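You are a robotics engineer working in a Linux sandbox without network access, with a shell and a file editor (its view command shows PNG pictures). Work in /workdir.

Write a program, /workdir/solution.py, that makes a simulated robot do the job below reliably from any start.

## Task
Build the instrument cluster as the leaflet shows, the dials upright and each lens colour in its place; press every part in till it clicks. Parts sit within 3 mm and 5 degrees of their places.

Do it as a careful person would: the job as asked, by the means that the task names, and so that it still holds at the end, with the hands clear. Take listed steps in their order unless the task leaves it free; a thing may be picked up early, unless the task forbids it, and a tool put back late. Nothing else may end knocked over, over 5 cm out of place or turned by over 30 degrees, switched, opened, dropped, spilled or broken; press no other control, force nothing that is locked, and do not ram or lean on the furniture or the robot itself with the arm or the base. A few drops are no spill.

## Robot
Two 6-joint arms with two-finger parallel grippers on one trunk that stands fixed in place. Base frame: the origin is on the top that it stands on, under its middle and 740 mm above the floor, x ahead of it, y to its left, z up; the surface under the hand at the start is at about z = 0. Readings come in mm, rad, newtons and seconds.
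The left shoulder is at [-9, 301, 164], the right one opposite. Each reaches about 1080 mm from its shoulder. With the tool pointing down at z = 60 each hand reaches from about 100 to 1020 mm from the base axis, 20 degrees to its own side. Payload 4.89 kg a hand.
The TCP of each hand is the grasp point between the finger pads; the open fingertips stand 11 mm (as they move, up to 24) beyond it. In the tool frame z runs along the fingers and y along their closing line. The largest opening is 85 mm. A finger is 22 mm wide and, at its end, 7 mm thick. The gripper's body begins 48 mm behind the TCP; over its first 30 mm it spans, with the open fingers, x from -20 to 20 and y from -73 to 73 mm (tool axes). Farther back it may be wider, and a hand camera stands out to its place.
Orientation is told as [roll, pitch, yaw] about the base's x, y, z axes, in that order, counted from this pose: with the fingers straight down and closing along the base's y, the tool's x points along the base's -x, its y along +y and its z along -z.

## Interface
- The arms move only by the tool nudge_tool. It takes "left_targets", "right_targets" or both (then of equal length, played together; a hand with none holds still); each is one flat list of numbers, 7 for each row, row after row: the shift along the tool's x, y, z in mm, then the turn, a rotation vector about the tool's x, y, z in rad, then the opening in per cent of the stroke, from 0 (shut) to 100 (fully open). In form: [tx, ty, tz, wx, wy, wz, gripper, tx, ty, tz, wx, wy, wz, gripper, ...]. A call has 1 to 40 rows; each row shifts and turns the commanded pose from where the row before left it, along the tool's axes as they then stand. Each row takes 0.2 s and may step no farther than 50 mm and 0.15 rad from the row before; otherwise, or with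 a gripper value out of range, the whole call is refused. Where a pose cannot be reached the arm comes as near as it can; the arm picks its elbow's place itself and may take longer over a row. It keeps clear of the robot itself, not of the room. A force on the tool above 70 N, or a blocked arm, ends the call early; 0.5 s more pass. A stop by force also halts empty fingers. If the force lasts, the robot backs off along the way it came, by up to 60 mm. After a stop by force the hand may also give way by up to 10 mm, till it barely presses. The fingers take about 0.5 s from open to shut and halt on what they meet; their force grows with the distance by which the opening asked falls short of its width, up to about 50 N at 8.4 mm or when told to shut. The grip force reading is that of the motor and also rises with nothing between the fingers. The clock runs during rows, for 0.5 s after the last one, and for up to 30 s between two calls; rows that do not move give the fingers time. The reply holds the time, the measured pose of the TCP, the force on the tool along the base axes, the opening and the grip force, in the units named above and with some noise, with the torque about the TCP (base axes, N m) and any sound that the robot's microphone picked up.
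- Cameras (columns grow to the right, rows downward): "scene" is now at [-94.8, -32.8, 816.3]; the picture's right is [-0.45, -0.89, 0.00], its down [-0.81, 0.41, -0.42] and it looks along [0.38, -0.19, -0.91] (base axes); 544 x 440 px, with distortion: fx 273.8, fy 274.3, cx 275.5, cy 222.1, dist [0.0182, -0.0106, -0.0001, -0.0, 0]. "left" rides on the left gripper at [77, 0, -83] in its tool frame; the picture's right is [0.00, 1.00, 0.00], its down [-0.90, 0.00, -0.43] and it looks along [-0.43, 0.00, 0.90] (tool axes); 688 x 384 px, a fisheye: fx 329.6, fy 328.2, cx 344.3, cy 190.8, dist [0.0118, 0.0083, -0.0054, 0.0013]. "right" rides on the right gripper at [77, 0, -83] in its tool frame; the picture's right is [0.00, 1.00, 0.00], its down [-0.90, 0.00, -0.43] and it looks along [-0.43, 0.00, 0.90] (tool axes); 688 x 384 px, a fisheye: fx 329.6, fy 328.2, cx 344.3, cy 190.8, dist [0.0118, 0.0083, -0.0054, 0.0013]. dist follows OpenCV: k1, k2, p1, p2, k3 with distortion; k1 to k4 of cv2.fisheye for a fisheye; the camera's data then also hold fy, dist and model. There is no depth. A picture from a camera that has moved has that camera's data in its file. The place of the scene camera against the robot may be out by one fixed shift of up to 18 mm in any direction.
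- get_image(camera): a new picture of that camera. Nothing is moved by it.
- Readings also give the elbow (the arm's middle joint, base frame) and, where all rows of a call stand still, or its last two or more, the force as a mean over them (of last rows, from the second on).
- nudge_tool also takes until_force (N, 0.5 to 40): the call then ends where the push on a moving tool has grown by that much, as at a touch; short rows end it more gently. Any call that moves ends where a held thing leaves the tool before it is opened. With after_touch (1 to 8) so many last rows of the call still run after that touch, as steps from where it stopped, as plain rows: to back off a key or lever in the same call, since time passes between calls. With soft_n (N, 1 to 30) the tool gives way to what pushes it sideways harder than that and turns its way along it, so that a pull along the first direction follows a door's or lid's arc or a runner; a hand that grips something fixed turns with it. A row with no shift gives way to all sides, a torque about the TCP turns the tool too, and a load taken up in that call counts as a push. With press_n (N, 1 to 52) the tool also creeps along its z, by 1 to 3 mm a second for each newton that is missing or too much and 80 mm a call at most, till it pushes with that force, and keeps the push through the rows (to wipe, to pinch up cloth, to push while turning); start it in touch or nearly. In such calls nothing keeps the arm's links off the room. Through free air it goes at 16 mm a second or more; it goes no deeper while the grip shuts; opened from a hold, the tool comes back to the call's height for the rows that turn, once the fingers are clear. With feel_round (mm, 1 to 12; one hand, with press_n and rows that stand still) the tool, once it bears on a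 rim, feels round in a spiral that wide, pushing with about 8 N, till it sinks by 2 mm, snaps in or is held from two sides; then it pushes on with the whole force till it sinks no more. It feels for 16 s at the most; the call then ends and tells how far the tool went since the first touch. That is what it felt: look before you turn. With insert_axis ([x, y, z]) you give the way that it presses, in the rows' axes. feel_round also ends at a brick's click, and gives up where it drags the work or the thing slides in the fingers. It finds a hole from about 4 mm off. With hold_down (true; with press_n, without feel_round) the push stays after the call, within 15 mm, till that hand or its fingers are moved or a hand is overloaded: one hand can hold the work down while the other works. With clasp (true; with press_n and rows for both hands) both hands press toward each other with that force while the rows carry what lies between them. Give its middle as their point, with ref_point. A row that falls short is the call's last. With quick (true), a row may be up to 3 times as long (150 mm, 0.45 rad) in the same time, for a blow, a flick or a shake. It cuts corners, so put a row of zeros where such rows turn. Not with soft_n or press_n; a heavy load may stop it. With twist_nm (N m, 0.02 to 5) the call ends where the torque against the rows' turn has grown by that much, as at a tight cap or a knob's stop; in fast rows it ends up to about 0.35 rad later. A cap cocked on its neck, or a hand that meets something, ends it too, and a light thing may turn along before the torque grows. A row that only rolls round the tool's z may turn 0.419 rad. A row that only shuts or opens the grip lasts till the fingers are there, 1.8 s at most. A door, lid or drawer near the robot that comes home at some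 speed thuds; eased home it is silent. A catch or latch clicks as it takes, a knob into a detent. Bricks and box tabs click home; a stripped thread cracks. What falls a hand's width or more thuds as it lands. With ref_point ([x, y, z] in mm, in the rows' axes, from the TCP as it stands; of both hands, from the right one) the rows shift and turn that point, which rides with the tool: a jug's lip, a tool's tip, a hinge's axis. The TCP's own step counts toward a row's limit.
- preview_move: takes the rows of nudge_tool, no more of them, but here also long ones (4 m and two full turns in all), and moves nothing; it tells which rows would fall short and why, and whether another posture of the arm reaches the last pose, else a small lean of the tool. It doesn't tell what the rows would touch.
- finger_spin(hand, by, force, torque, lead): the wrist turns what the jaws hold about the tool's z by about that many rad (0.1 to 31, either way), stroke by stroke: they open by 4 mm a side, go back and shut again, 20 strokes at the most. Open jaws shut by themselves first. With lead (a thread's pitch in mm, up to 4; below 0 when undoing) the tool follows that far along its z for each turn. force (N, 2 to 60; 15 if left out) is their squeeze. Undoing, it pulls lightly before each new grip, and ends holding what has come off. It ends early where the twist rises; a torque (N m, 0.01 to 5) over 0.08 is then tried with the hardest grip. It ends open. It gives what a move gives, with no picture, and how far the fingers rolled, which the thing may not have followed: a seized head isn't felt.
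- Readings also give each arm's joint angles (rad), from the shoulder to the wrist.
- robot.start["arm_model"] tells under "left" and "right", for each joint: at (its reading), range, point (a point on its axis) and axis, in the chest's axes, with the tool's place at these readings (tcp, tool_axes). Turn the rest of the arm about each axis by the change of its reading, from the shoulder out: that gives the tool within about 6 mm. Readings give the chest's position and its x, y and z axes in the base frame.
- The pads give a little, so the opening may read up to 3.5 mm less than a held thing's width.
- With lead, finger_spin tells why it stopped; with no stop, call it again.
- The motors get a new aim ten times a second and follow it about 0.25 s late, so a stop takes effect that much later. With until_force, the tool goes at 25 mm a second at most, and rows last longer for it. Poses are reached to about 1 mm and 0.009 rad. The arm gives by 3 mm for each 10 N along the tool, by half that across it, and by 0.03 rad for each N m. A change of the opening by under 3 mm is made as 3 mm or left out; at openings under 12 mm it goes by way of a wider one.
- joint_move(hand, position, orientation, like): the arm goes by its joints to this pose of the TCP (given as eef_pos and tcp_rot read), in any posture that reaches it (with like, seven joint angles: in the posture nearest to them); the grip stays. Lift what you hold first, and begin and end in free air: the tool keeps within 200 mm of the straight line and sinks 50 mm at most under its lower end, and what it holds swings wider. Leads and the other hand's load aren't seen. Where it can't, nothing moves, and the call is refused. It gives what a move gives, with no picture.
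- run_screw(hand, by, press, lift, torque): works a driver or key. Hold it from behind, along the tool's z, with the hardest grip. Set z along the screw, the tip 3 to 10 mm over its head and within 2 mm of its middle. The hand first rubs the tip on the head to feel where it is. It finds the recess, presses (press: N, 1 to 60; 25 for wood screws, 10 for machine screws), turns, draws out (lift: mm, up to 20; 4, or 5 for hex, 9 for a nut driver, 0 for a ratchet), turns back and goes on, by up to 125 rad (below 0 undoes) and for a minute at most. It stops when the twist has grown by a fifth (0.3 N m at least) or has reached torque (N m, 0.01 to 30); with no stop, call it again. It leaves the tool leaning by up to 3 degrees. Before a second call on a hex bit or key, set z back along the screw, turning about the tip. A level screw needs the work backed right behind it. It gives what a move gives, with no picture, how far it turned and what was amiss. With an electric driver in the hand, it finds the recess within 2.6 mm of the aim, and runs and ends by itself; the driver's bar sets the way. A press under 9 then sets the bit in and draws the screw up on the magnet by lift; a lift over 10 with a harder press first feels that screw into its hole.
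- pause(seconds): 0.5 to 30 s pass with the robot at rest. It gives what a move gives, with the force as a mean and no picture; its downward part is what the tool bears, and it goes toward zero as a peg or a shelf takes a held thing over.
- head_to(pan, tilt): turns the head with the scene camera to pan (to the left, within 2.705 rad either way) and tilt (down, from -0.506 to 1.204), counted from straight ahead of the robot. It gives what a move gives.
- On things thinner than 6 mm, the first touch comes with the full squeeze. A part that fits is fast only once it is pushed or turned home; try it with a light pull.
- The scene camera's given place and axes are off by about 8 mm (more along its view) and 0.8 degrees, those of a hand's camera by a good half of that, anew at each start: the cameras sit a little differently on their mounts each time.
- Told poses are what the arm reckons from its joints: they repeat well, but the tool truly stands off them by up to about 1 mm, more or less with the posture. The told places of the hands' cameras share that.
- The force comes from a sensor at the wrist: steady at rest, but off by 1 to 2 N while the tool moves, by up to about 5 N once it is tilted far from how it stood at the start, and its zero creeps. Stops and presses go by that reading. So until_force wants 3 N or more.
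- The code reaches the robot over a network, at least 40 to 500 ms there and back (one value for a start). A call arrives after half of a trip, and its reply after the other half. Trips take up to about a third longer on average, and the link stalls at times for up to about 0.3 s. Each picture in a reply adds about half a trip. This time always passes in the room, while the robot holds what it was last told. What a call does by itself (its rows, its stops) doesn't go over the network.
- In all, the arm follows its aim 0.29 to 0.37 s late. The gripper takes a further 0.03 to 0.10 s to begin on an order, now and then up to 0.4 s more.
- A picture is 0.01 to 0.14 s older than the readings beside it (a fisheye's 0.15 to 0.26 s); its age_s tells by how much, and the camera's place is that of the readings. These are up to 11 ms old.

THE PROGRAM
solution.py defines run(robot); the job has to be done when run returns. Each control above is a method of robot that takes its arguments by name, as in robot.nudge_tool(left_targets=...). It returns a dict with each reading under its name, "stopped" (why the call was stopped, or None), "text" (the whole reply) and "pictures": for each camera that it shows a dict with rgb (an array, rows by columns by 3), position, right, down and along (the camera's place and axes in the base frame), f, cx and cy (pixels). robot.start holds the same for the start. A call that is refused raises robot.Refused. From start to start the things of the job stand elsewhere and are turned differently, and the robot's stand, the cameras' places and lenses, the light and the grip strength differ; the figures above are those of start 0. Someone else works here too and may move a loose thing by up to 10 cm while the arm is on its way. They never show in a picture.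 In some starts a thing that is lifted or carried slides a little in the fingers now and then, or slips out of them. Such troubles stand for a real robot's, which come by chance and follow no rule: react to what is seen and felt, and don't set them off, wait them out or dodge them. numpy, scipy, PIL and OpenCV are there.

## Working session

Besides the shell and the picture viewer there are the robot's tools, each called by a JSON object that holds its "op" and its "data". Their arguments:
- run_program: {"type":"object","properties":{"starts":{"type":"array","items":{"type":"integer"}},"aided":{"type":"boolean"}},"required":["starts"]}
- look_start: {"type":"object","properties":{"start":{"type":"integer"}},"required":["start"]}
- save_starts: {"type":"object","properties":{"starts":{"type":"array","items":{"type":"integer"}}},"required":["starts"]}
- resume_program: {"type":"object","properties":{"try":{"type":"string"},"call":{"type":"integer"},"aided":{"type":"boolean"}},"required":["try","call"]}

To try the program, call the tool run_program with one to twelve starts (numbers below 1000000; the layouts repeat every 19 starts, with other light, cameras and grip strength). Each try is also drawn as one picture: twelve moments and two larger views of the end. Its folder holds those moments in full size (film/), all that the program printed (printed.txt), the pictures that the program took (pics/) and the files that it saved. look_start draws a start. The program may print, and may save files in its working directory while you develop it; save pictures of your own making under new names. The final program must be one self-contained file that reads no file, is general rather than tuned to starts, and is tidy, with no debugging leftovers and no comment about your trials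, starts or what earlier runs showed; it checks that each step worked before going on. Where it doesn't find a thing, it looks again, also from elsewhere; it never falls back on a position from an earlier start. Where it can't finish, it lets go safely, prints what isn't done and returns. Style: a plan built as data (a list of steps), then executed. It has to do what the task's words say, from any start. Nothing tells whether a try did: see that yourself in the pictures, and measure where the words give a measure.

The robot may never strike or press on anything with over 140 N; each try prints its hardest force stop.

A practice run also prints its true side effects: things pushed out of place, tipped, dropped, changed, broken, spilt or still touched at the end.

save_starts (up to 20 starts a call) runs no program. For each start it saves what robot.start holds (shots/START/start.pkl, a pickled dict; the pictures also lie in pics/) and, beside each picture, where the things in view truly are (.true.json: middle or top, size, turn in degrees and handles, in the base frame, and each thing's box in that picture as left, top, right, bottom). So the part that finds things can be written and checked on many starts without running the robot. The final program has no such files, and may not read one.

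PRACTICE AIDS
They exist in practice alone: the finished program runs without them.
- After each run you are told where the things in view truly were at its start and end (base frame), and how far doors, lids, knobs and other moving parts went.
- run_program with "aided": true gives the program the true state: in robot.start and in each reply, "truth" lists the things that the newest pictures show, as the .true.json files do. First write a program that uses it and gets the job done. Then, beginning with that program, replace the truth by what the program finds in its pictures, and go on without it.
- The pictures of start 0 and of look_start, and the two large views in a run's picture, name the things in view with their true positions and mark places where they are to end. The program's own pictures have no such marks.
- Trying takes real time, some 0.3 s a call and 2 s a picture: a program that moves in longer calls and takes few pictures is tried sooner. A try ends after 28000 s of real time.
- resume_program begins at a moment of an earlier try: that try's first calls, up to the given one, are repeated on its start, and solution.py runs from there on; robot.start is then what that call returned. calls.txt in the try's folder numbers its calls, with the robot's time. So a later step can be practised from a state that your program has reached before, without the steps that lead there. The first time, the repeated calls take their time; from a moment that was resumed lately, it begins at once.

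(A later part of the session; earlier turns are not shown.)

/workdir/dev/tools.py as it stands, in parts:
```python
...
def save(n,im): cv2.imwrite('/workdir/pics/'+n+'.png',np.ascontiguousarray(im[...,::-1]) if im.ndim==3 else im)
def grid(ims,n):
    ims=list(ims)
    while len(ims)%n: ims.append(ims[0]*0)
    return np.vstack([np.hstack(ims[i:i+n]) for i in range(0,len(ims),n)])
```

View /workdir/pics/a.png

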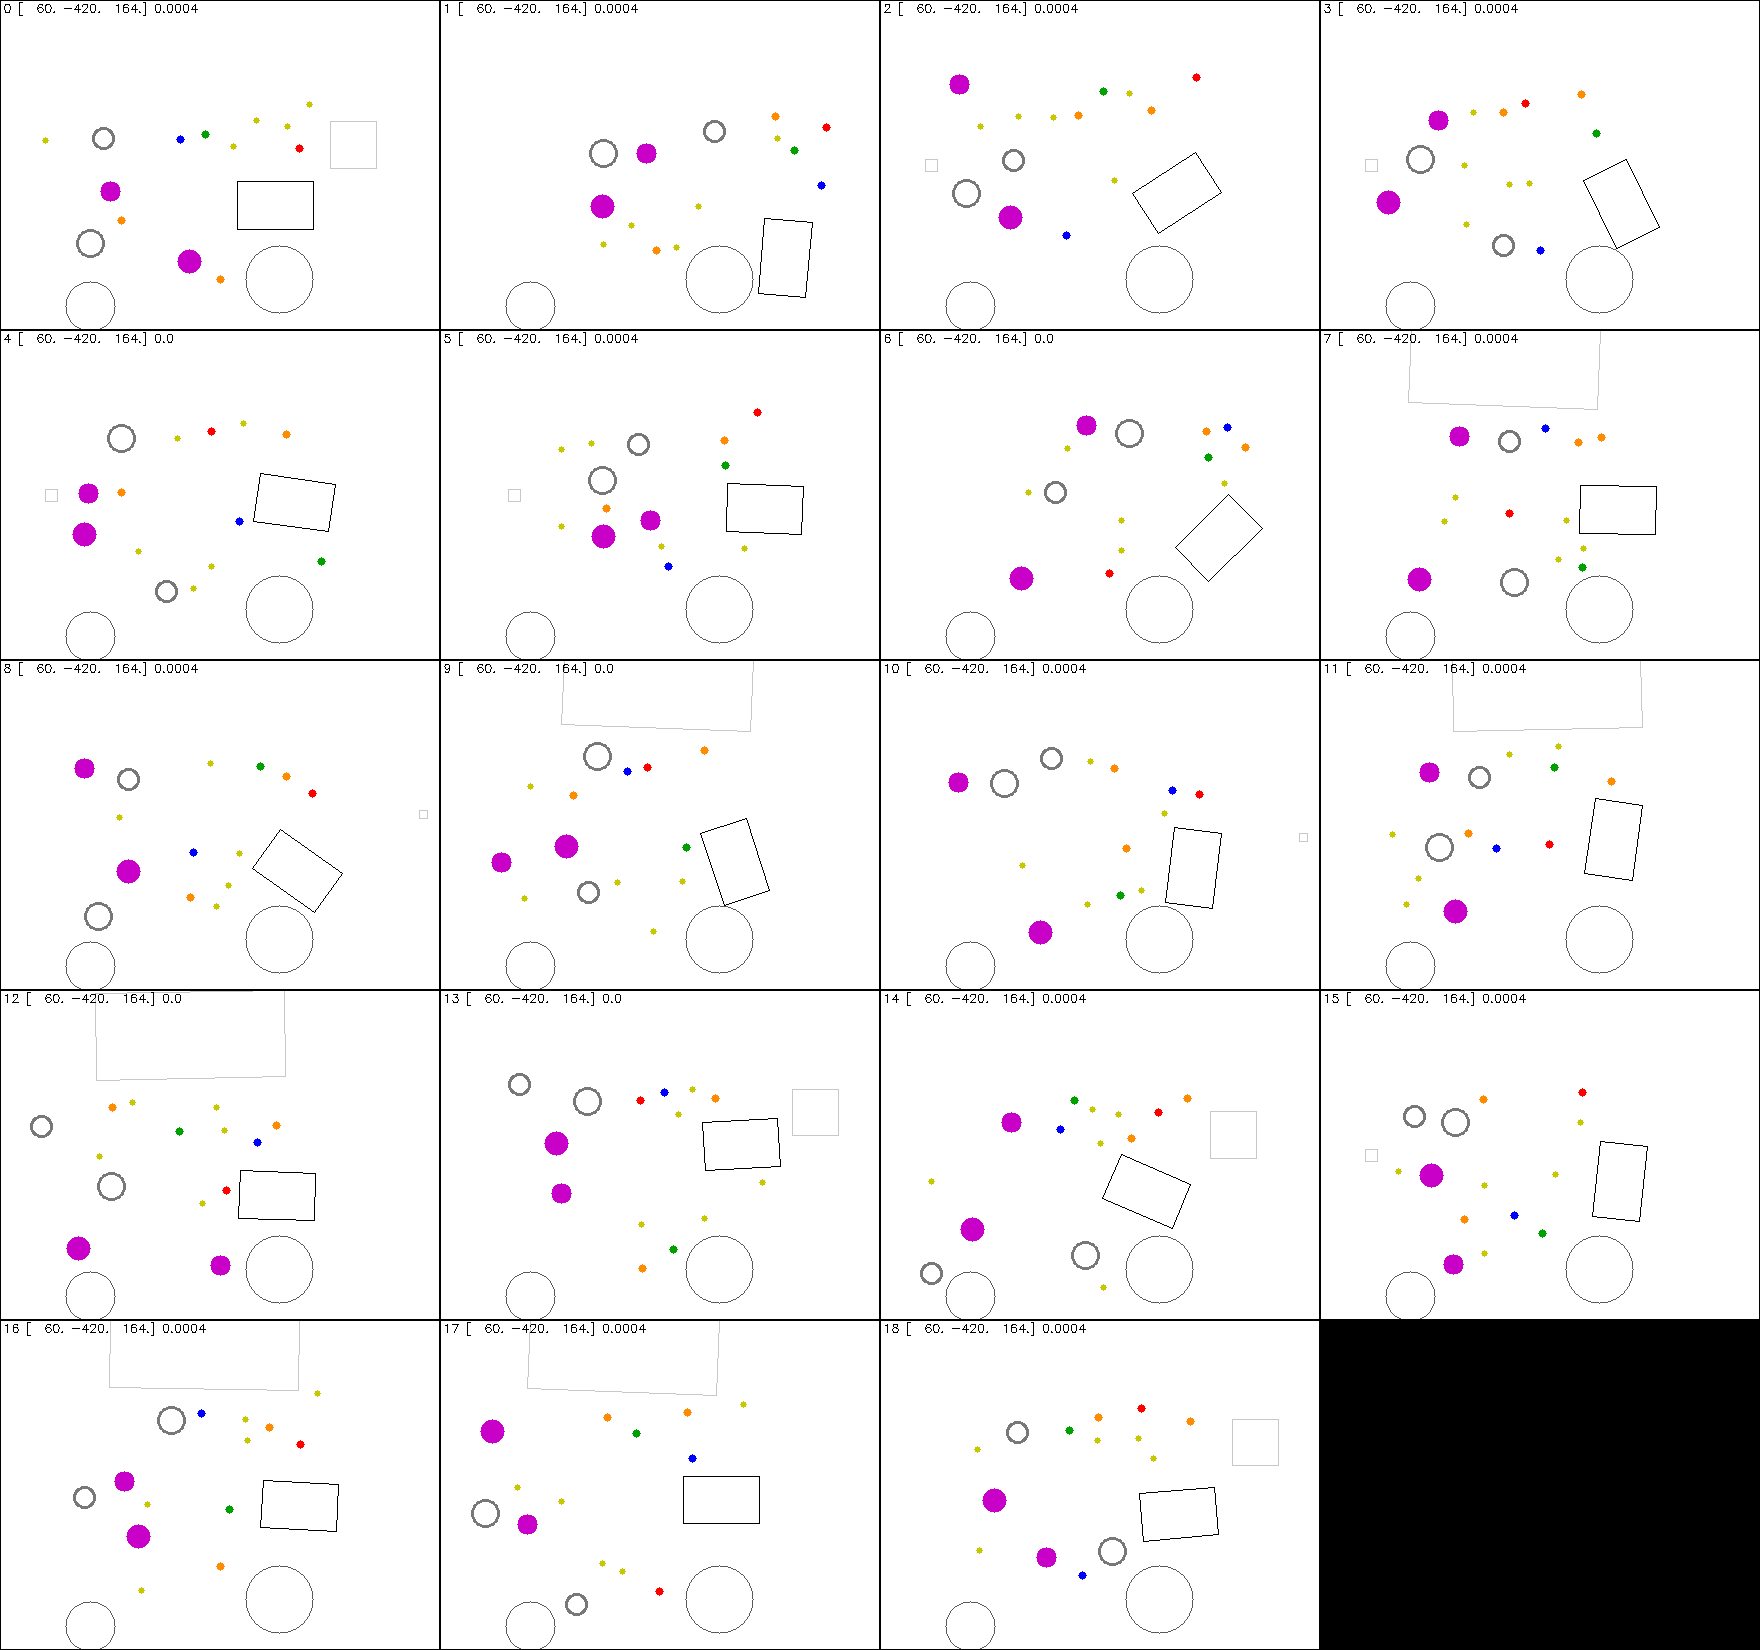

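```bash
mkdir -p /workdir/src && cd /workdir
cat > src/a_geometry.py <<'E'
"""Build the instrument cluster with the right arm, guided by its hand camera and its wrist force."""
import itertools
from dataclasses import dataclass, field

import cv2
import numpy as np
from scipy import ndimage
from scipy.optimize import least_squares
from scipy.spatial.transform import Rotation

# ---------------------------------------------------------------------------------------------
# Poses: 4 x 4 matrices in the base frame, in mm and rad
# ---------------------------------------------------------------------------------------------

UP = np.array([0.0, 0.0, 1.0])
FINGERS_DOWN = np.diag([-1.0, 1.0, -1.0])


class Trouble(Exception):
    """Something did not go as it should; the message says what."""


def wrap(angle):
    return (angle + np.pi) % (2 * np.pi) - np.pi


def heading(angle):
    return np.array([np.cos(angle), np.sin(angle), 0.0])


def about_z(angle):
    c, s = np.cos(angle), np.sin(angle)
    return np.array([[c, -s, 0.0], [s, c, 0.0], [0.0, 0.0, 1.0]])


def about_y(angle):
    c, s = np.cos(angle), np.sin(angle)
    return np.array([[c, 0.0, s], [0.0, 1.0, 0.0], [-s, 0.0, c]])


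def attitude(yaw, lean=0.0):
    """Tool axes with the closing line level and the wrist leaning toward the heading yaw."""
    return about_z(yaw) @ about_y(lean) @ FINGERS_DOWN


def pose(place, axes=np.eye(3)):
    result = np.eye(4)
    result[:3, :3], result[:3, 3] = axes, place
    return result


def inverse(frame):
    return pose(-frame[:3, :3].T @ frame[:3, 3], frame[:3, :3].T)


def carry(frame, points):
    """Points given in a frame, told in that frame's parent."""
    return np.asarray(points, float) @ frame[:3, :3].T + frame[:3, 3]


def shifted(frame, by):
    return pose(frame[:3, 3] + by, frame[:3, :3])


def turn_between(first, second):
    """Rotation vector from one pose to another, in the axes of the first."""
    return Rotation.from_matrix(first[:3, :3].T @ second[:3, :3]).as_rotvec()


def turned(frame, rotation_vector):
    return pose(frame[:3, 3], frame[:3, :3] @ Rotation.from_rotvec(rotation_vector).as_matrix())


def between(first, second, step, turn):
    """Poses along the straight way, without the first, at most step and turn apart."""
    shift, rotation = second[:3, 3] - first[:3, 3], turn_between(first, second)
    count = int(max(1, np.ceil(np.linalg.norm(shift) / step), np.ceil(np.linalg.norm(rotation) / turn)))
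    return [shifted(turned(first, rotation * k / count), shift * k / count) for k in range(1, count + 1)]


E
cat > src/b_arm.py <<'E'
# ---------------------------------------------------------------------------------------------
# The arm
# ---------------------------------------------------------------------------------------------

STROKE = 85.0
UPPER_ARM, FOREARM, SIDE_OFFSET, WRIST_LINK, WRIST_TO_TCP = 425.0, 392.0, 134.0, 100.0, 242.0


def fingertip(opening):
    """How far the fingertips stand beyond the TCP."""
    return float(np.interp(opening, [12, 25, 42, 59, 72, 85], [24.1, 23.9, 22.3, 19.3, 15.7, 11.0]))


class Linkage:
    """The right arm's links. A posture is (pan, reach of the wrist, TCP height, pitch, roll, spin)."""

    def __init__(self, start):
        first_joint = start["arm_model"]["right"]["point"][0]
        self.shoulder = np.array(start["chest position"]) + np.array(first_joint) @ np.array(start["chest axes"])

    def posture(self, tool):
        along = tool[:3, 2]
        wrist = tool[:3, 3] - WRIST_TO_TCP * along - self.shoulder
        reach = np.sqrt(max(wrist[0] ** 2 + wrist[1] ** 2 - SIDE_OFFSET ** 2, 0.0))
        pan = np.arctan2(wrist[1], wrist[0]) - np.arctan2(SIDE_OFFSET, reach)
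        ahead, aside = heading(pan), heading(pan + np.pi / 2)
        pitch = np.arctan2(along @ ahead, -along[2])
        link = ahead * np.cos(pitch) + UP * np.sin(pitch)
        spin = np.arctan2(link @ tool[:3, 1], -link @ tool[:3, 0])
        return np.array([pan, reach, tool[2, 3], pitch, np.arcsin(along @ aside), spin])

    def tool(self, posture):
        pan, reach, height, pitch, roll, spin = posture
        ahead, aside = heading(pan), heading(pan + np.pi / 2)
        link = ahead * np.cos(pitch) + UP * np.sin(pitch)
        along = (ahead * np.sin(pitch) - UP * np.cos(pitch)) * np.cos(roll) + aside * np.sin(roll)
        across = np.cross(link, along)
        axes = np.column_stack([across * np.sin(spin) - link * np.cos(spin),
                                across * np.cos(spin) + link * np.sin(spin), along])
        place = self.shoulder + reach * ahead + SIDE_OFFSET * aside + WRIST_TO_TCP * along
        return pose([place[0], place[1], height], axes)

    def swing(self, first, second):
        """Poses of a swing round the arm's own base, on which no joint winds up."""
        a, b = self.posture(first), self.posture(second)
        count = int(np.ceil(np.max(np.abs(b - a) / [0.09, 35, 35, 0.1, 0.1, 0.12]))) or 1
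        return [self.tool(a + (b - a) * k / count) for k in range(1, count)] + [second]


class Hand:
    """One arm with its gripper. Rows count from the commanded pose, so that is tracked as aim."""

    def __init__(self, robot, side):
        self.robot, self.side = robot, side
        self.read(robot.start)
        self.aim, self.opening = self.pose, min(self.width, STROKE)

    def read(self, reply):
        axes = Rotation.from_euler("xyz", reply[self.side + "_tcp_rot"]).as_matrix() @ FINGERS_DOWN
        self.pose = pose(reply[self.side + "_eef_pos"], axes)
        self.force = np.array(reply[self.side + "_wrist_force"], float)
        self.width = reply[self.side + "_grip_width"]
        self.stopped, self.text = reply["stopped"], reply["text"]

    def rows(self, poses):
        rows = []
        for last, here in zip([self.aim] + poses, poses):
            shift = last[:3, :3].T @ (here[:3, 3] - last[:3, 3])
            rows += [*shift, *turn_between(last, here), 100 * self.opening / STROKE]
        return {self.side + "_targets": [float(value) for value in rows]}

    def move(self, *goals, opening=None, step=45.0, rest=0, **options):
        """Go through the goals on straight ways; tell whether that ran to its end."""
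        if opening is not None:
            self.opening = float(np.clip(opening, 0, STROKE))
        poses = [self.aim]
        for goal in goals:
            poses += between(poses[-1], goal, step, 0.14)
        poses = poses[1:] + [poses[-1]] * rest
        for first in range(0, len(poses), 40):
            part = poses[first:first + 40]
            self.read(self.robot.nudge_tool(**self.rows(part), **options))
            self.track(part[-1], lost=bool(self.stopped) or "press_n" in options)
            if self.stopped:
                return False
        return True

    def track(self, aim, lost):
        """Keep the believed aim within the arm's play of the measured pose, less what it gives."""
        along = self.pose[:3, 2]
        load = self.force if np.linalg.norm(self.force) > 4 else np.zeros(3)
        free = shifted(self.pose, -0.15 * (load + along * (along @ load)))
        shift, rotation = aim[:3, 3] - free[:3, 3], turn_between(free, aim)
        play = 0.0 if lost else 1.0
        self.aim = shifted(turned(free, np.clip(rotation, -0.012 * play, 0.012 * play)),
                           np.clip(shift, -1.2 * play, 1.2 * play))

    def can_go(self, goals):
        """Ask the robot whether the arm gets through the goals without meeting itself."""
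        keep = np.unique(np.linspace(0, len(goals) - 1, 40).round().astype(int))
        try:
            reply = self.robot.preview_move(**self.rows([goals[k] for k in keep]))
        except self.robot.Refused:
            return False
        return "every row is in reach" in reply["text"]


E
cat > dev/build.sh <<'E'
#!/bin/bash
cd /workdir
cat src/*.py > dev/prog.py
if [ -n "$1" ]; then cat dev/prog.py "$@" > solution.py; else cp dev/prog.py solution.py; fi
python3 -m py_compile solution.py && wc -l solution.py
E
chmod +x dev/build.sh
cat > dev/t_survey.py <<'E'
import pickle
SURVEY=[(420,-480,0),(420,-250,0),(420,-20,0),(240,0,0),(120,-10,0),(90,-200,0),(240,-250,0),(240,-480,0),(130,-570,0)]
def run(robot):
    L=Linkage(robot.start); A=Hand(robot,'right'); B=Hand(robot,'left')
    B.move(shifted(B.pose,[0,0,max(0,330-B.pose[2,3])]),pose([400,330,330],attitude(0)))
    out=[]
    for x,y,yaw in SURVEY:
        R=attitude(yaw,0.25); T=pose(np.array([x,y,330.])-R@[77,0,-83],R)
        way=L.swing(A.aim,T)
        if not A.can_go(way): print('no',x,y); continue
        A.move(*way,rest=2)
        r=robot.get_image(camera='right'); A.read(r); out.append((A.pose,r['pictures']['right'],r.get('truth')))
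        e=np.linalg.norm(A.pose[:3,3]-T[:3,3]); q=r['right_joint angles']; s=L.posture(A.pose)
        if e>5 or abs(q[0]-s[0])+abs(q[6]-s[5])>0.03: print(x,y,e,q,s)
    pickle.dump(out,open('survey.pkl','wb'))
E
dev/build.sh dev/t_survey.py && cd dev && python3 -c "
from prog import *
import pickle
d=pickle.load(open('../shots/0/start.pkl','rb'));L=Linkage(d)
T=pose(d['right_eef_pos'],attitude(0.002));print(L.posture(T),d['right_joint angles'])
T=pose([200,-300,50],attitude(1.2,0.6));print(abs(L.tool(L.posture(T))-T).max())
"
```

```text
202 solution.py
[ -0.53903291 300.45130321 244.2          0.           0.
  -0.54103291] [-0.541, -0.457, 0.0, 2.18, 1.723, 1.571, -0.541]
2.842170943040401e-14
```

{"op": "run_program", "data": {"starts": [20], "aided": true}}

```text
start 20: the program crashed; ended at 7 s after 4 calls; force stops 0; side effects: none; picture: runs/012_start20/film.png
truly, at the start (base frame, mm): warning bulb middle [372.0, -549.0, 6.0], turned 87.0 degrees; warning bulb middle [137.0, -163.0, 6.0], turned -65.0 degrees; warning bulb middle [178.0, -226.0, 6.0], turned 170.0 degrees; warning bulb middle [222.0, -374.0, 6.0], turned 46.0 degrees; warning bulb middle [131.0, -326.0, 6.0], turned -70.0 degrees; speedometer middle [221.0, -161.0, 13.0], turned -116.0 degrees; fuel gauge middle [340.0, -258.0, 13.0], turned 54.0 degrees; cluster cover middle [107.0, -567.0, 20.0], turned 175.0 degrees; large bezel middle [338.0, -163.0, 7.0], turned 163.0 degrees; small bezel middle [387.0, -409.0, 7.0], turned -114.0 degrees; orange lens middle [124.0, -281.0, 8.0], turned -69.0 degrees; green lens middle [345.0, -588.0, 8.0], turned -179.0 degrees; blue lens middle [268.0, -647.0, 8.0], turned 17.0 degrees; red lens middle [397.0, -659.0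, 8.0], turned 10.0 degrees; orange lens middle [421.0, -545.0, 8.0], turned -163.0 degrees; footrest washer middle [348.0, 45.0, 12.0], turned -90.0 degrees
truly, at the end (base frame, mm): warning bulb middle [372.0, -549.0, 6.0], turned 87.0 degrees; warning bulb middle [137.0, -163.0, 6.0], turned -65.0 degrees; warning bulb middle [178.0, -226.0, 6.0], turned 170.0 degrees; warning bulb middle [222.0, -374.0, 6.0], turned 46.0 degrees; warning bulb middle [131.0, -326.0, 6.0], turned -70.0 degrees; speedometer middle [221.0, -161.0, 13.0], turned -116.0 degrees; fuel gauge middle [340.0, -258.0, 13.0], turned 54.0 degrees; cluster cover middle [107.0, -567.0, 20.0], turned 175.0 degrees; large bezel middle [338.0, -163.0, 7.0], turned 163.0 degrees; small bezel middle [387.0, -409.0, 7.0], turned -114.0 degrees; orange lens middle [124.0, -281.0, 8.0], turned -69.0 degrees; green lens middle [345.0, -588.0, 8.0], turned -179.0 degrees; blue lens middle [268.0, -647.0, 8.0], turned 17.0 degrees; red lens middle [397.0, -659.0, 8.0], turned 10.0 degrees; orange lens middle [421.0, -545.0, 8.0], turned -163.0 degrees; leaflet middle [565.0, -422.0, 133.0], turned -92.0 degrees
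Traceback (most recent call last):
  File "solution.py", line 199, in run
    r=robot.get_image(camera='right'); A.read(r); out.append((A.pose,r['pictures']['right'],r.get('truth')))
                                       ~~~~~~^^^
  File "solution.py", line 139, in read
    axes = Rotation.from_euler("xyz", reply[self.side + "_tcp_rot"]).as_matrix() @ FINGERS_DOWN
                                      ~~~~~^^^^^^^^^^^^^^^^^^^^^^^^
KeyError: 'right_tcp_rot'
```

```bash
cd /workdir && sed -i "s/r=robot.get_image(camera='right'); A.read(r); out/r=robot.get_image(camera='right'); out/; s/; q=r\['right_joint angles'\]; s=L.posture(A.pose)//; s/if e>5 or abs(q\[0\]-s\[0\])+abs(q\[6\]-s\[5\])>0.03: print(x,y,e,q,s)/if e>5: print(x,y,e)/" dev/t_survey.py && dev/build.sh dev/t_survey.py && cat dev/t_survey.py
```

```text
202 solution.py
import pickle
SURVEY=[(420,-480,0),(420,-250,0),(420,-20,0),(240,0,0),(120,-10,0),(90,-200,0),(240,-250,0),(240,-480,0),(130,-570,0)]
def run(robot):
    L=Linkage(robot.start); A=Hand(robot,'right'); B=Hand(robot,'left')
    B.move(shifted(B.pose,[0,0,max(0,330-B.pose[2,3])]),pose([400,330,330],attitude(0)))
    out=[]
    for x,y,yaw in SURVEY:
        R=attitude(yaw,0.25); T=pose(np.array([x,y,330.])-R@[77,0,-83],R)
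        way=L.swing(A.aim,T)
        if not A.can_go(way): print('no',x,y); continue
        A.move(*way,rest=2)
        r=robot.get_image(camera='right'); out.append((A.pose,r['pictures']['right'],r.get('truth')))
        e=np.linalg.norm(A.pose[:3,3]-T[:3,3])
        if e>5: print(x,y,e)
    pickle.dump(out,open('survey.pkl','wb'))
```

{"op": "run_program", "data": {"starts": [20], "aided": true}}

```text
start 20: the program ran to its end; ended at 28 s after 28 calls; force stops 0; side effects: none; picture: runs/013_start20/film.png
truly, at the start (base frame, mm): warning bulb middle [372.0, -549.0, 6.0], turned 87.0 degrees; warning bulb middle [137.0, -163.0, 6.0], turned -65.0 degrees; warning bulb middle [178.0, -226.0, 6.0], turned 170.0 degrees; warning bulb middle [222.0, -374.0, 6.0], turned 46.0 degrees; warning bulb middle [131.0, -326.0, 6.0], turned -70.0 degrees; speedometer middle [221.0, -161.0, 13.0], turned -116.0 degrees; fuel gauge middle [340.0, -258.0, 13.0], turned 54.0 degrees; cluster cover middle [107.0, -567.0, 20.0], turned 175.0 degrees; large bezel middle [338.0, -163.0, 7.0], turned 163.0 degrees; small bezel middle [387.0, -409.0, 7.0], turned -114.0 degrees; orange lens middle [124.0, -281.0, 8.0], turned -69.0 degrees; green lens middle [345.0, -588.0, 8.0], turned -179.0 degrees; blue lens middle [268.0, -647.0, 8.0], turned 17.0 degrees; red lens middle [397.0, -659.0, 8.0], turned 10.0 degrees; orange lens middle [421.0, -545.0, 8.0], turned -163.0 degrees; footrest washer middle [348.0, 45.0, 12.0], turned -90.0 degrees
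truly, at the end (base frame, mm): warning bulb middle [372.0, -549.0, 6.0], turned 87.0 degrees; warning bulb middle [137.0, -163.0, 6.0], turned -65.0 degrees; warning bulb middle [178.0, -226.0, 6.0], turned 170.0 degrees; warning bulb middle [222.0, -374.0, 6.0], turned 46.0 degrees; warning bulb middle [131.0, -326.0, 6.0], turned -70.0 degrees; speedometer middle [221.0, -161.0, 13.0], turned -116.0 degrees; fuel gauge middle [340.0, -258.0, 13.0], turned 54.0 degrees; cluster cover middle [107.0, -567.0, 20.0], turned 175.0 degrees; large bezel middle [338.0, -163.0, 7.0], turned 163.0 degrees; small bezel middle [387.0, -409.0, 7.0], turned -114.0 degrees; orange lens middle [124.0, -281.0, 8.0], turned -69.0 degrees; green lens middle [345.0, -588.0, 8.0], turned -179.0 degrees; blue lens middle [268.0, -647.0, 8.0], turned 17.0 degrees; red lens middle [397.0, -659.0, 8.0], turned 10.0 degrees; orange lens middle [421.0, -545.0, 8.0], turned -163.0 degrees; friction plate middle [225.0, -785.0, 12.0], turned -90.0 degrees
```

```bash
cd /workdir && cat > dev/sv.py <<'E'
import sys,glob,pickle,cv2,numpy as np
from tools import *
run=sorted(glob.glob('/workdir/runs/'+sys.argv[1]+'*'))[-1]
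o=pickle.load(open(run+'/survey.pkl','rb'))
ims=[cv2.resize(p['rgb'][::-1,::-1],None,fx=.8,fy=.8,interpolation=cv2.INTER_AREA) for _,p,_ in o]
save('a',grid(ims,3))
E
cd dev && python3 sv.py 013
```

```text
(no output)
```

View /workdir/pics/a.png

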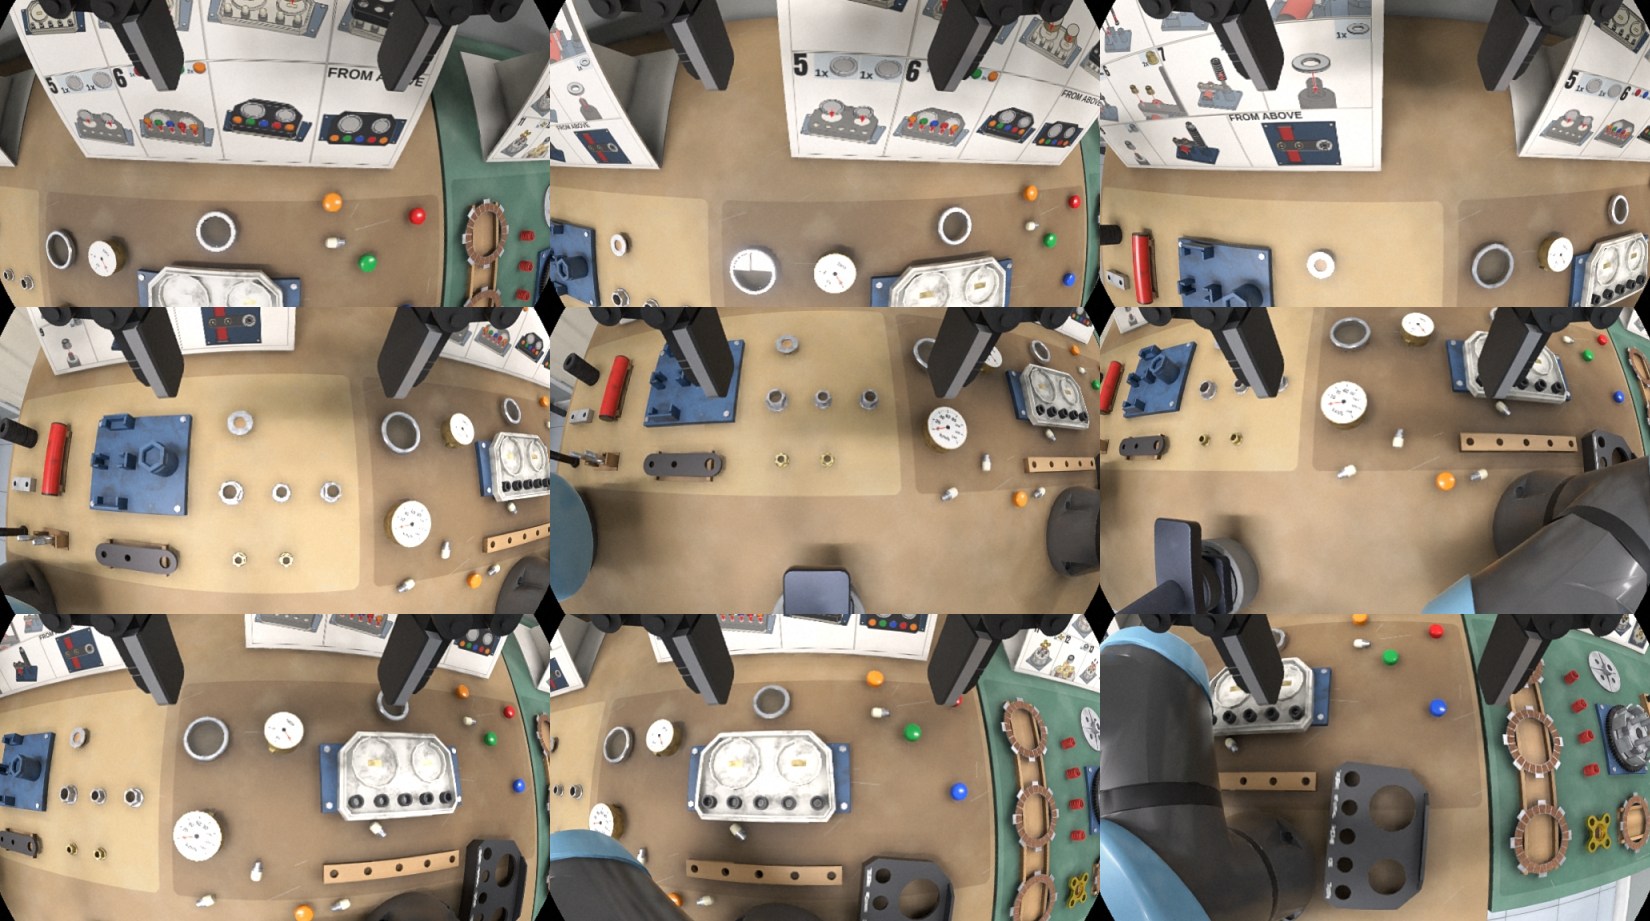

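{"op": "run_program", "data": {"starts": [19,21,22,23,24,25,26,27,28], "aided": true}}

```text
start 19: the program ran to its end; ended at 27 s after 28 calls; force stops 0; side effects: none; picture: runs/014_start19/film.png
truly, at the start (base frame, mm): warning bulb middle [368.0, 99.0, 6.0], turned -45.0 degrees; warning bulb middle [354.0, -319.0, 6.0], turned 156.0 degrees; warning bulb middle [412.0, -371.0, 6.0], turned 52.0 degrees; warning bulb middle [448.0, -488.0, 6.0], turned -88.0 degrees; warning bulb middle [399.0, -438.0, 6.0], turned 173.0 degrees; speedometer middle [99.0, -220.0, 13.0], turned 104.0 degrees; fuel gauge middle [254.0, -45.0, 13.0], turned -24.0 degrees; cluster cover middle [224.0, -412.0, 20.0], turned -90.0 degrees; large bezel middle [138.0, -1.0, 7.0], turned -162.0 degrees; small bezel middle [372.0, -30.0, 7.0], turned -131.0 degrees; orange lens middle [189.0, -70.0, 8.0], turned 28.0 degrees; green lens middle [381.0, -257.0, 8.0], turned -155.0 degrees; blue lens middle [369.0, -201.0, 8.0], turned 49.0 degrees; red lens middle [350.0, -465.0, 8.0], turned 76.0 degrees; orange lens middle [59.0, -290.0, 8.0], turned -147.0 degrees; leaflet middle [572.0, -141.0, 133.0], turned -87.0 degrees
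truly, at the end (base frame, mm): warning bulb middle [368.0, 99.0, 6.0], turned -45.0 degrees; warning bulb middle [354.0, -319.0, 6.0], turned 156.0 degrees; warning bulb middle [412.0, -371.0, 6.0], turned 52.0 degrees; warning bulb middle [448.0, -488.0, 6.0], turned -88.0 degrees; warning bulb middle [399.0, -438.0, 6.0], turned 173.0 degrees; fuel gauge middle [254.0, -45.0, 13.0], turned -24.0 degrees; cluster cover middle [224.0, -412.0, 20.0], turned -90.0 degrees; large bezel middle [138.0, -1.0, 7.0], turned -162.0 degrees; small bezel middle [372.0, -30.0, 7.0], turned -131.0 degrees; orange lens middle [189.0, -70.0, 8.0], turned 28.0 degrees; green lens middle [381.0, -257.0, 8.0], turned -155.0 degrees; blue lens middle [369.0, -201.0, 8.0], turned 49.0 degrees; red lens middle [350.0, -465.0, 8.0], turned 76.0 degrees; friction plate middle [225.0, -585.0, 12.0], turned -90.0 degrees; friction plate middle [92.0, -585.0, 12.0], turned -90.0 degrees; clutch spring middle [183.0, -691.0, 12.0], turned -90.0 degrees

start 21: the program ran to its end; ended at 29 s after 28 calls; force stops 0; side effects: none; picture: runs/014_start21/film.png
truly, at the start (base frame, mm): warning bulb middle [472.0, -354.0, 6.0], turned 105.0 degrees; warning bulb middle [422.0, -107.0, 6.0], turned 116.0 degrees; warning bulb middle [420.0, -185.0, 6.0], turned -116.0 degrees; warning bulb middle [398.0, -23.0, 6.0], turned 162.0 degrees; warning bulb middle [279.0, -321.0, 6.0], turned 104.0 degrees; speedometer middle [197.0, -91.0, 13.0], turned -88.0 degrees; fuel gauge middle [492.0, 24.0, 13.0], turned -100.0 degrees; cluster cover middle [252.0, -460.0, 20.0], turned 123.0 degrees; large bezel middle [250.0, 8.0, 7.0], turned -43.0 degrees; small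 bezel middle [324.0, -96.0, 7.0], turned -130.0 degrees; orange lens middle [423.0, -241.0, 8.0], turned -146.0 degrees; green lens middle [477.0, -296.0, 8.0], turned 73.0 degrees; blue lens middle [157.0, -214.0, 8.0], turned 38.0 degrees; red lens middle [508.0, -504.0, 8.0], turned 154.0 degrees; orange lens middle [435.0, -403.0, 8.0], turned -113.0 degrees; friction plate middle [408.0, -635.0, 12.0], turned -90.0 degrees
truly, at the end (base frame, mm): warning bulb middle [472.0, -354.0, 6.0], turned 105.0 degrees; warning bulb middle [422.0, -107.0, 6.0], turned 116.0 degrees; warning bulb middle [420.0, -185.0, 6.0], turned -116.0 degrees; warning bulb middle [398.0, -23.0, 6.0], turned 162.0 degrees; warning bulb middle [279.0, -321.0, 6.0], turned 104.0 degrees; speedometer middle [197.0, -91.0, 13.0], turned -88.0 degrees; fuel gauge middle [492.0, 24.0, 13.0], turned -100.0 degrees; cluster cover middle [252.0, -460.0, 20.0], turned 123.0 degrees; large bezel middle [250.0, 8.0, 7.0], turned -43.0 degrees; small bezel middle [324.0, -96.0, 7.0], turned -130.0 degrees; orange lens middle [423.0, -241.0, 8.0], turned -146.0 degrees; green lens middle [477.0, -296.0, 8.0], turned 73.0 degrees; blue lens middle [157.0, -214.0, 8.0], turned 38.0 degrees; red lens middle [508.0, -504.0, 8.0], turned 154.0 degrees; orange lens middle [435.0, -403.0, 8.0], turned -113.0 degrees; friction plate middle [142.0, -635.0, 12.0], turned -90.0 degrees

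start 22: the program ran to its end; ended at 27 s after 28 calls; force stops 0; side effects: none; picture: runs/014_start22/film.png
truly, at the start (base frame, mm): warning bulb middle [271.0, -221.0, 6.0], turned -144.0 degrees; warning bulb middle [181.0, -126.0, 6.0], turned 10.0 degrees; warning bulb middle [313.0, -121.0, 6.0], turned 28.0 degrees; warning bulb middle [272.0, -266.0, 6.0], turned -171.0 degrees; warning bulb middle [431.0, -140.0, 6.0], turned -6.0 degrees; speedometer middle [230.0, 47.0, 13.0], turned -71.0 degrees; fuel gauge middle [413.0, -64.0, 13.0], turned -79.0 degrees; cluster cover middle [226.0, -470.0, 20.0], turned -154.0 degrees; large bezel middle [326.0, -24.0, 7.0], turned -86.0 degrees; small bezel middle [135.0, -208.0, 7.0], turned 133.0 degrees; orange lens middle [430.0, -207.0, 8.0], turned 115.0 degrees; green lens middle [384.0, -414.0, 8.0], turned -32.0 degrees; blue lens middle [123.0, -290.0, 8.0], turned -139.0 degrees; red lens middle [450.0, -256.0, 8.0], turned 45.0 degrees; orange lens middle [470.0, -380.0, 8.0], turned 124.0 degrees; friction plate middle [408.0, -635.0, 12.0], turned -90.0 degrees
truly, at the end (base frame, mm): warning bulb middle [271.0, -221.0, 6.0], turned -144.0 degrees; warning bulb middle [181.0, -126.0, 6.0], turned 10.0 degrees; warning bulb middle [313.0, -121.0, 6.0], turned 28.0 degrees; warning bulb middle [272.0, -266.0, 6.0], turned -171.0 degrees; warning bulb middle [431.0, -140.0, 6.0], turned -6.0 degrees; speedometer middle [230.0, 47.0, 13.0], turned -71.0 degrees; fuel gauge middle [413.0, -64.0, 13.0], turned -79.0 degrees; cluster cover middle [226.0, -470.0, 20.0], turned -154.0 degrees; large bezel middle [326.0, -24.0, 7.0], turned -86.0 degrees; small bezel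 middle [135.0, -208.0, 7.0], turned 133.0 degrees; orange lens middle [430.0, -207.0, 8.0], turned 115.0 degrees; green lens middle [384.0, -414.0, 8.0], turned -32.0 degrees; blue lens middle [123.0, -290.0, 8.0], turned -139.0 degrees; red lens middle [450.0, -256.0, 8.0], turned 45.0 degrees; orange lens middle [470.0, -380.0, 8.0], turned 124.0 degrees; friction plate middle [142.0, -635.0, 12.0], turned -90.0 degrees

start 23: the program ran to its end; ended at 42 s after 28 calls; force stops 0; side effects: none; picture: runs/014_start23/film.png
truly, at the start (base frame, mm): warning bulb middle [473.0, -341.0, 6.0], turned -93.0 degrees; warning bulb middle [439.0, -194.0, 6.0], turned 142.0 degrees; warning bulb middle [105.0, -231.0, 6.0], turned -17.0 degrees; warning bulb middle [155.0, -270.0, 6.0], turned -141.0 degrees; warning bulb middle [187.0, -107.0, 6.0], turned 96.0 degrees; speedometer middle [226.0, 12.0, 13.0], turned -152.0 degrees; fuel gauge middle [316.0, 4.0, 13.0], turned 137.0 degrees; cluster cover middle [296.0, -454.0, 20.0], turned -98.0 degrees; large bezel middle [440.0, -70.0, 7.0], turned 114.0 degrees; small bezel middle [98.0, -169.0, 7.0], turned -138.0 degrees; orange lens middle [319.0, -70.0, 8.0], turned -90.0 degrees; green lens middle [167.0, -513.0, 8.0], turned -13.0 degrees; blue lens middle [256.0, -332.0, 8.0], turned 113.0 degrees; red lens middle [455.0, -271.0, 8.0], turned -29.0 degrees; orange lens middle [447.0, -436.0, 8.0], turned -110.0 degrees; clutch spring middle [285.0, -741.0, 12.0], turned -90.0 degrees
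truly, at the end (base frame, mm): warning bulb middle [473.0, -341.0, 6.0], turned -93.0 degrees; warning bulb middle [439.0, -194.0, 6.0], turned 142.0 degrees; warning bulb middle [105.0, -231.0, 6.0], turned -17.0 degrees; warning bulb middle [155.0, -270.0, 6.0], turned -141.0 degrees; warning bulb middle [187.0, -107.0, 6.0], turned 96.0 degrees; speedometer middle [226.0, 12.0, 13.0], turned -152.0 degrees; fuel gauge middle [316.0, 4.0, 13.0], turned 137.0 degrees; cluster cover middle [296.0, -454.0, 20.0], turned -98.0 degrees; large bezel middle [440.0, -70.0, 7.0], turned 114.0 degrees; small bezel middle [98.0, -169.0, 7.0], turned -138.0 degrees; orange lens middle [319.0, -70.0, 8.0], turned -90.0 degrees; green lens middle [167.0, -513.0, 8.0], turned -13.0 degrees; blue lens middle [256.0, -332.0, 8.0], turned 113.0 degrees; red lens middle [455.0, -271.0, 8.0], turned -29.0 degrees; orange lens middle [447.0, -436.0, 8.0], turned -110.0 degrees; friction plate middle [142.0, -635.0, 12.0], turned -90.0 degrees

start 24: the program ran to its end; ended at 25 s after 28 calls; force stops 0; side effects: none; picture: runs/014_start24/film.png
truly, at the start (base frame, mm): warning bulb middle [414.0, -70.0, 6.0], turned 108.0 degrees; warning bulb middle [200.0, -293.0, 6.0], turned 103.0 degrees; warning bulb middle [244.0, -69.0, 6.0], turned -20.0 degrees; warning bulb middle [427.0, -136.0, 6.0], turned 33.0 degrees; warning bulb middle [195.0, -477.0, 6.0], turned -141.0 degrees; speedometer middle [221.0, -164.0, 13.0], turned -164.0 degrees; fuel gauge middle [257.0, -268.0, 13.0], turned 158.0 degrees; cluster cover middle [282.0, -522.0, 20.0], turned -92.0 degrees; large bezel middle [345.0, -162.0, 7.0], turned 82.0 degrees; small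 bezel middle [426.0, -242.0, 7.0], turned 54.0 degrees; orange lens middle [284.0, -170.0, 8.0], turned -77.0 degrees; green lens middle [379.0, -434.0, 8.0], turned -113.0 degrees; blue lens middle [155.0, -308.0, 8.0], turned 48.0 degrees; red lens middle [497.0, -506.0, 8.0], turned 18.0 degrees; orange lens middle [434.0, -432.0, 8.0], turned -36.0 degrees; clutch spring middle [285.0, -791.0, 12.0], turned -90.0 degrees
truly, at the end (base frame, mm): warning bulb middle [414.0, -70.0, 6.0], turned 108.0 degrees; warning bulb middle [200.0, -293.0, 6.0], turned 103.0 degrees; warning bulb middle [244.0, -69.0, 6.0], turned -20.0 degrees; warning bulb middle [427.0, -136.0, 6.0], turned 33.0 degrees; warning bulb middle [195.0, -477.0, 6.0], turned -141.0 degrees; speedometer middle [221.0, -164.0, 13.0], turned -164.0 degrees; fuel gauge middle [257.0, -268.0, 13.0], turned 158.0 degrees; cluster cover middle [282.0, -522.0, 20.0], turned -92.0 degrees; large bezel middle [345.0, -162.0, 7.0], turned 82.0 degrees; small bezel middle [426.0, -242.0, 7.0], turned 54.0 degrees; orange lens middle [284.0, -170.0, 8.0], turned -77.0 degrees; green lens middle [379.0, -434.0, 8.0], turned -113.0 degrees; blue lens middle [155.0, -308.0, 8.0], turned 48.0 degrees; red lens middle [497.0, -506.0, 8.0], turned 18.0 degrees; orange lens middle [434.0, -432.0, 8.0], turned -36.0 degrees; friction plate middle [142.0, -685.0, 12.0], turned -90.0 degrees

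start 25: the program ran to its end; ended at 28 s after 28 calls; force stops 0; side effects: none; picture: runs/014_start25/film.png
truly, at the start (base frame, mm): warning bulb middle [319.0, -131.0, 6.0], turned -156.0 degrees; warning bulb middle [416.0, -217.0, 6.0], turned 112.0 degrees; warning bulb middle [190.0, -336.0, 6.0], turned -8.0 degrees; warning bulb middle [256.0, -336.0, 6.0], turned -100.0 degrees; warning bulb middle [340.0, -565.0, 6.0], turned -85.0 degrees; speedometer middle [128.0, -113.0, 13.0], turned 83.0 degrees; fuel gauge middle [468.0, -259.0, 13.0], turned -172.0 degrees; cluster cover middle [218.0, -553.0, 20.0], turned -45.0 degrees; large bezel middle [449.0, -355.0, 7.0], turned 160.0 degrees; small bezel middle [320.0, -189.0, 7.0], turned 13.0 degrees; orange lens middle [455.0, -525.0, 8.0], turned 30.0 degrees; green lens middle [396.0, -529.0, 8.0], turned 12.0 degrees; blue lens middle [463.0, -572.0, 8.0], turned -109.0 degrees; red lens middle [138.0, -309.0, 8.0], turned 129.0 degrees; orange lens middle [421.0, -613.0, 8.0], turned -105.0 degrees; clutch spring middle [337.0, -841.0, 12.0], turned -90.0 degrees
truly, at the end (base frame, mm): warning bulb middle [319.0, -131.0, 6.0], turned -156.0 degrees; warning bulb middle [416.0, -217.0, 6.0], turned 112.0 degrees; warning bulb middle [190.0, -336.0, 6.0], turned -8.0 degrees; warning bulb middle [256.0, -336.0, 6.0], turned -100.0 degrees; warning bulb middle [340.0, -565.0, 6.0], turned -85.0 degrees; speedometer middle [128.0, -113.0, 13.0], turned 83.0 degrees; fuel gauge middle [468.0, -259.0, 13.0], turned -172.0 degrees; cluster cover middle [218.0, -553.0, 20.0], turned -45.0 degrees; large bezel middle [449.0, -355.0, 7.0], turned 160.0 degrees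; small bezel middle [320.0, -189.0, 7.0], turned 13.0 degrees; orange lens middle [455.0, -525.0, 8.0], turned 30.0 degrees; green lens middle [396.0, -529.0, 8.0], turned 12.0 degrees; blue lens middle [463.0, -572.0, 8.0], turned -109.0 degrees; red lens middle [138.0, -309.0, 8.0], turned 129.0 degrees; orange lens middle [421.0, -613.0, 8.0], turned -105.0 degrees; friction plate middle [142.0, -735.0, 12.0], turned -90.0 degrees

start 26: the program ran to its end; ended at 31 s after 28 calls; force stops 0; side effects: none; picture: runs/014_start26/film.png
truly, at the start (base frame, mm): warning bulb middle [254.0, -77.0, 6.0], turned -51.0 degrees; warning bulb middle [257.0, -347.0, 6.0], turned 150.0 degrees; warning bulb middle [307.0, -102.0, 6.0], turned 29.0 degrees; warning bulb middle [169.0, -329.0, 6.0], turned -93.0 degrees; warning bulb middle [195.0, -386.0, 6.0], turned -102.0 degrees; speedometer middle [125.0, -21.0, 13.0], turned -143.0 degrees; fuel gauge middle [444.0, -109.0, 13.0], turned -24.0 degrees; cluster cover middle [280.0, -462.0, 20.0], turned -91.0 degrees; large bezel middle [118.0, -232.0, 7.0], turned -43.0 degrees; small bezel middle [432.0, -221.0, 7.0], turned -81.0 degrees; orange lens middle [442.0, -425.0, 8.0], turned -49.0 degrees; green lens middle [153.0, -384.0, 8.0], turned -134.0 degrees; blue lens middle [461.0, -301.0, 8.0], turned 42.0 degrees; red lens middle [272.0, -220.0, 8.0], turned -39.0 degrees; orange lens middle [429.0, -375.0, 8.0], turned 27.0 degrees; clutch spring middle [285.0, -741.0, 12.0], turned -90.0 degrees
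truly, at the end (base frame, mm): warning bulb middle [254.0, -77.0, 6.0], turned -51.0 degrees; warning bulb middle [257.0, -347.0, 6.0], turned 150.0 degrees; warning bulb middle [307.0, -102.0, 6.0], turned 29.0 degrees; warning bulb middle [169.0, -329.0, 6.0], turned -93.0 degrees; warning bulb middle [195.0, -386.0, 6.0], turned -102.0 degrees; speedometer middle [125.0, -21.0, 13.0], turned -143.0 degrees; fuel gauge middle [444.0, -109.0, 13.0], turned -24.0 degrees; cluster cover middle [280.0, -462.0, 20.0], turned -91.0 degrees; large bezel middle [118.0, -232.0, 7.0], turned -43.0 degrees; small bezel middle [432.0, -221.0, 7.0], turned -81.0 degrees; orange lens middle [442.0, -425.0, 8.0], turned -49.0 degrees; green lens middle [153.0, -384.0, 8.0], turned -134.0 degrees; blue lens middle [461.0, -301.0, 8.0], turned 42.0 degrees; red lens middle [272.0, -220.0, 8.0], turned -39.0 degrees; orange lens middle [429.0, -375.0, 8.0], turned 27.0 degrees; friction plate middle [142.0, -635.0, 12.0], turned -90.0 degrees

start 27: the program ran to its end; ended at 31 s after 28 calls; force stops 0; side effects: none; picture: runs/014_start27/film.png
truly, at the start (base frame, mm): warning bulb middle [132.0, -281.0, 6.0], turned -135.0 degrees; warning bulb middle [450.0, -268.0, 6.0], turned -133.0 degrees; warning bulb middle [250.0, -333.0, 6.0], turned 77.0 degrees; warning bulb middle [329.0, -65.0, 6.0], turned -62.0 degrees; warning bulb middle [179.0, -308.0, 6.0], turned 164.0 degrees; speedometer middle [210.0, -85.0, 13.0], turned -179.0 degrees; fuel gauge middle [440.0, 12.0, 13.0], turned 13.0 degrees; cluster cover middle [211.0, -461.0, 20.0], turned -125.0 degrees; large bezel middle [110.0, -19.0, 7.0], turned 40.0 degrees; small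 bezel middle [414.0, -86.0, 7.0], turned 152.0 degrees; orange lens middle [153.0, -223.0, 8.0], turned -123.0 degrees; green lens middle [443.0, -379.0, 8.0], turned 109.0 degrees; blue lens middle [252.0, -229.0, 8.0], turned -13.0 degrees; red lens middle [383.0, -494.0, 8.0], turned -39.0 degrees; orange lens middle [422.0, -437.0, 8.0], turned 14.0 degrees; clutch spring middle [337.0, -741.0, 12.0], turned -90.0 degrees
truly, at the end (base frame, mm): warning bulb middle [450.0, -268.0, 6.0], turned -133.0 degrees; warning bulb middle [250.0, -333.0, 6.0], turned 77.0 degrees; warning bulb middle [329.0, -65.0, 6.0], turned -62.0 degrees; speedometer middle [210.0, -85.0, 13.0], turned -179.0 degrees; fuel gauge middle [440.0, 12.0, 13.0], turned 13.0 degrees; cluster cover middle [211.0, -461.0, 20.0], turned -125.0 degrees; large bezel middle [110.0, -19.0, 7.0], turned 40.0 degrees; small bezel middle [414.0, -86.0, 7.0], turned 152.0 degrees; green lens middle [443.0, -379.0, 8.0], turned 109.0 degrees; blue lens middle [252.0, -229.0, 8.0], turned -13.0 degrees; red lens middle [383.0, -494.0, 8.0], turned -39.0 degrees; orange lens middle [422.0, -437.0, 8.0], turned 14.0 degrees; friction plate middle [142.0, -635.0, 12.0], turned -90.0 degrees; friction plate middle [275.0, -635.0, 12.0], turned -90.0 degrees; clutch spring middle [233.0, -741.0, 12.0], turned -90.0 degrees; lifter plate middle [138.0, -746.0, 13.0], turned -90.0 degrees

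start 28: the program ran to its end; ended at 30 s after 28 calls; force stops 0; side effects: none; picture: runs/014_start28/film.png
truly, at the start (base frame, mm): warning bulb middle [185.0, -194.0, 6.0], turned 46.0 degrees; warning bulb middle [400.0, 0.0, 6.0], turned 134.0 degrees; warning bulb middle [188.0, -339.0, 6.0], turned 37.0 degrees; warning bulb middle [149.0, 13.0, 6.0], turned 3.0 degrees; speedometer middle [266.0, -82.0, 13.0], turned 173.0 degrees; fuel gauge middle [229.0, 63.0, 13.0], turned -147.0 degrees; cluster cover middle [231.0, -456.0, 20.0], turned 18.0 degrees; large bezel middle [466.0, -149.0, 7.0], turned 25.0 degrees; small bezel middle [163.0, -130.0, 7.0], turned -9.0 degrees; orange lens middle [480.0, -387.0, 8.0], turned 8.0 degrees; green lens middle [263.0, -348.0, 8.0], turned -143.0 degrees; blue lens middle [433.0, -216.0, 8.0], turned -178.0 degrees; red lens middle [442.0, -261.0, 8.0], turned -61.0 degrees; orange lens middle [379.0, -96.0, 8.0], turned 19.0 degrees; leaflet middle [625.0, -283.0, 133.0], turned -92.0 degrees; footrest nut middle [313.0, 85.0, 7.0], turned -90.0 degrees
truly, at the end (base frame, mm): warning bulb middle [185.0, -194.0, 6.0], turned 46.0 degrees; warning bulb middle [400.0, 0.0, 6.0], turned 134.0 degrees; warning bulb middle [188.0, -339.0, 6.0], turned 37.0 degrees; warning bulb middle [149.0, 13.0, 6.0], turned 3.0 degrees; speedometer middle [266.0, -82.0, 13.0], turned 173.0 degrees; fuel gauge middle [229.0, 63.0, 13.0], turned -147.0 degrees; cluster cover middle [231.0, -456.0, 20.0], turned 18.0 degrees; large bezel middle [466.0, -149.0, 7.0], turned 25.0 degrees; small bezel middle [163.0, -130.0, 7.0], turned -9.0 degrees; orange lens middle [480.0, -387.0, 8.0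], turned 8.0 degrees; green lens middle [263.0, -348.0, 8.0], turned -143.0 degrees; blue lens middle [433.0, -216.0, 8.0], turned -178.0 degrees; red lens middle [442.0, -261.0, 8.0], turned -61.0 degrees; orange lens middle [379.0, -96.0, 8.0], turned 19.0 degrees; friction plate middle [142.0, -635.0, 12.0], turned -90.0 degrees; friction plate middle [275.0, -635.0, 12.0], turned -90.0 degrees
```

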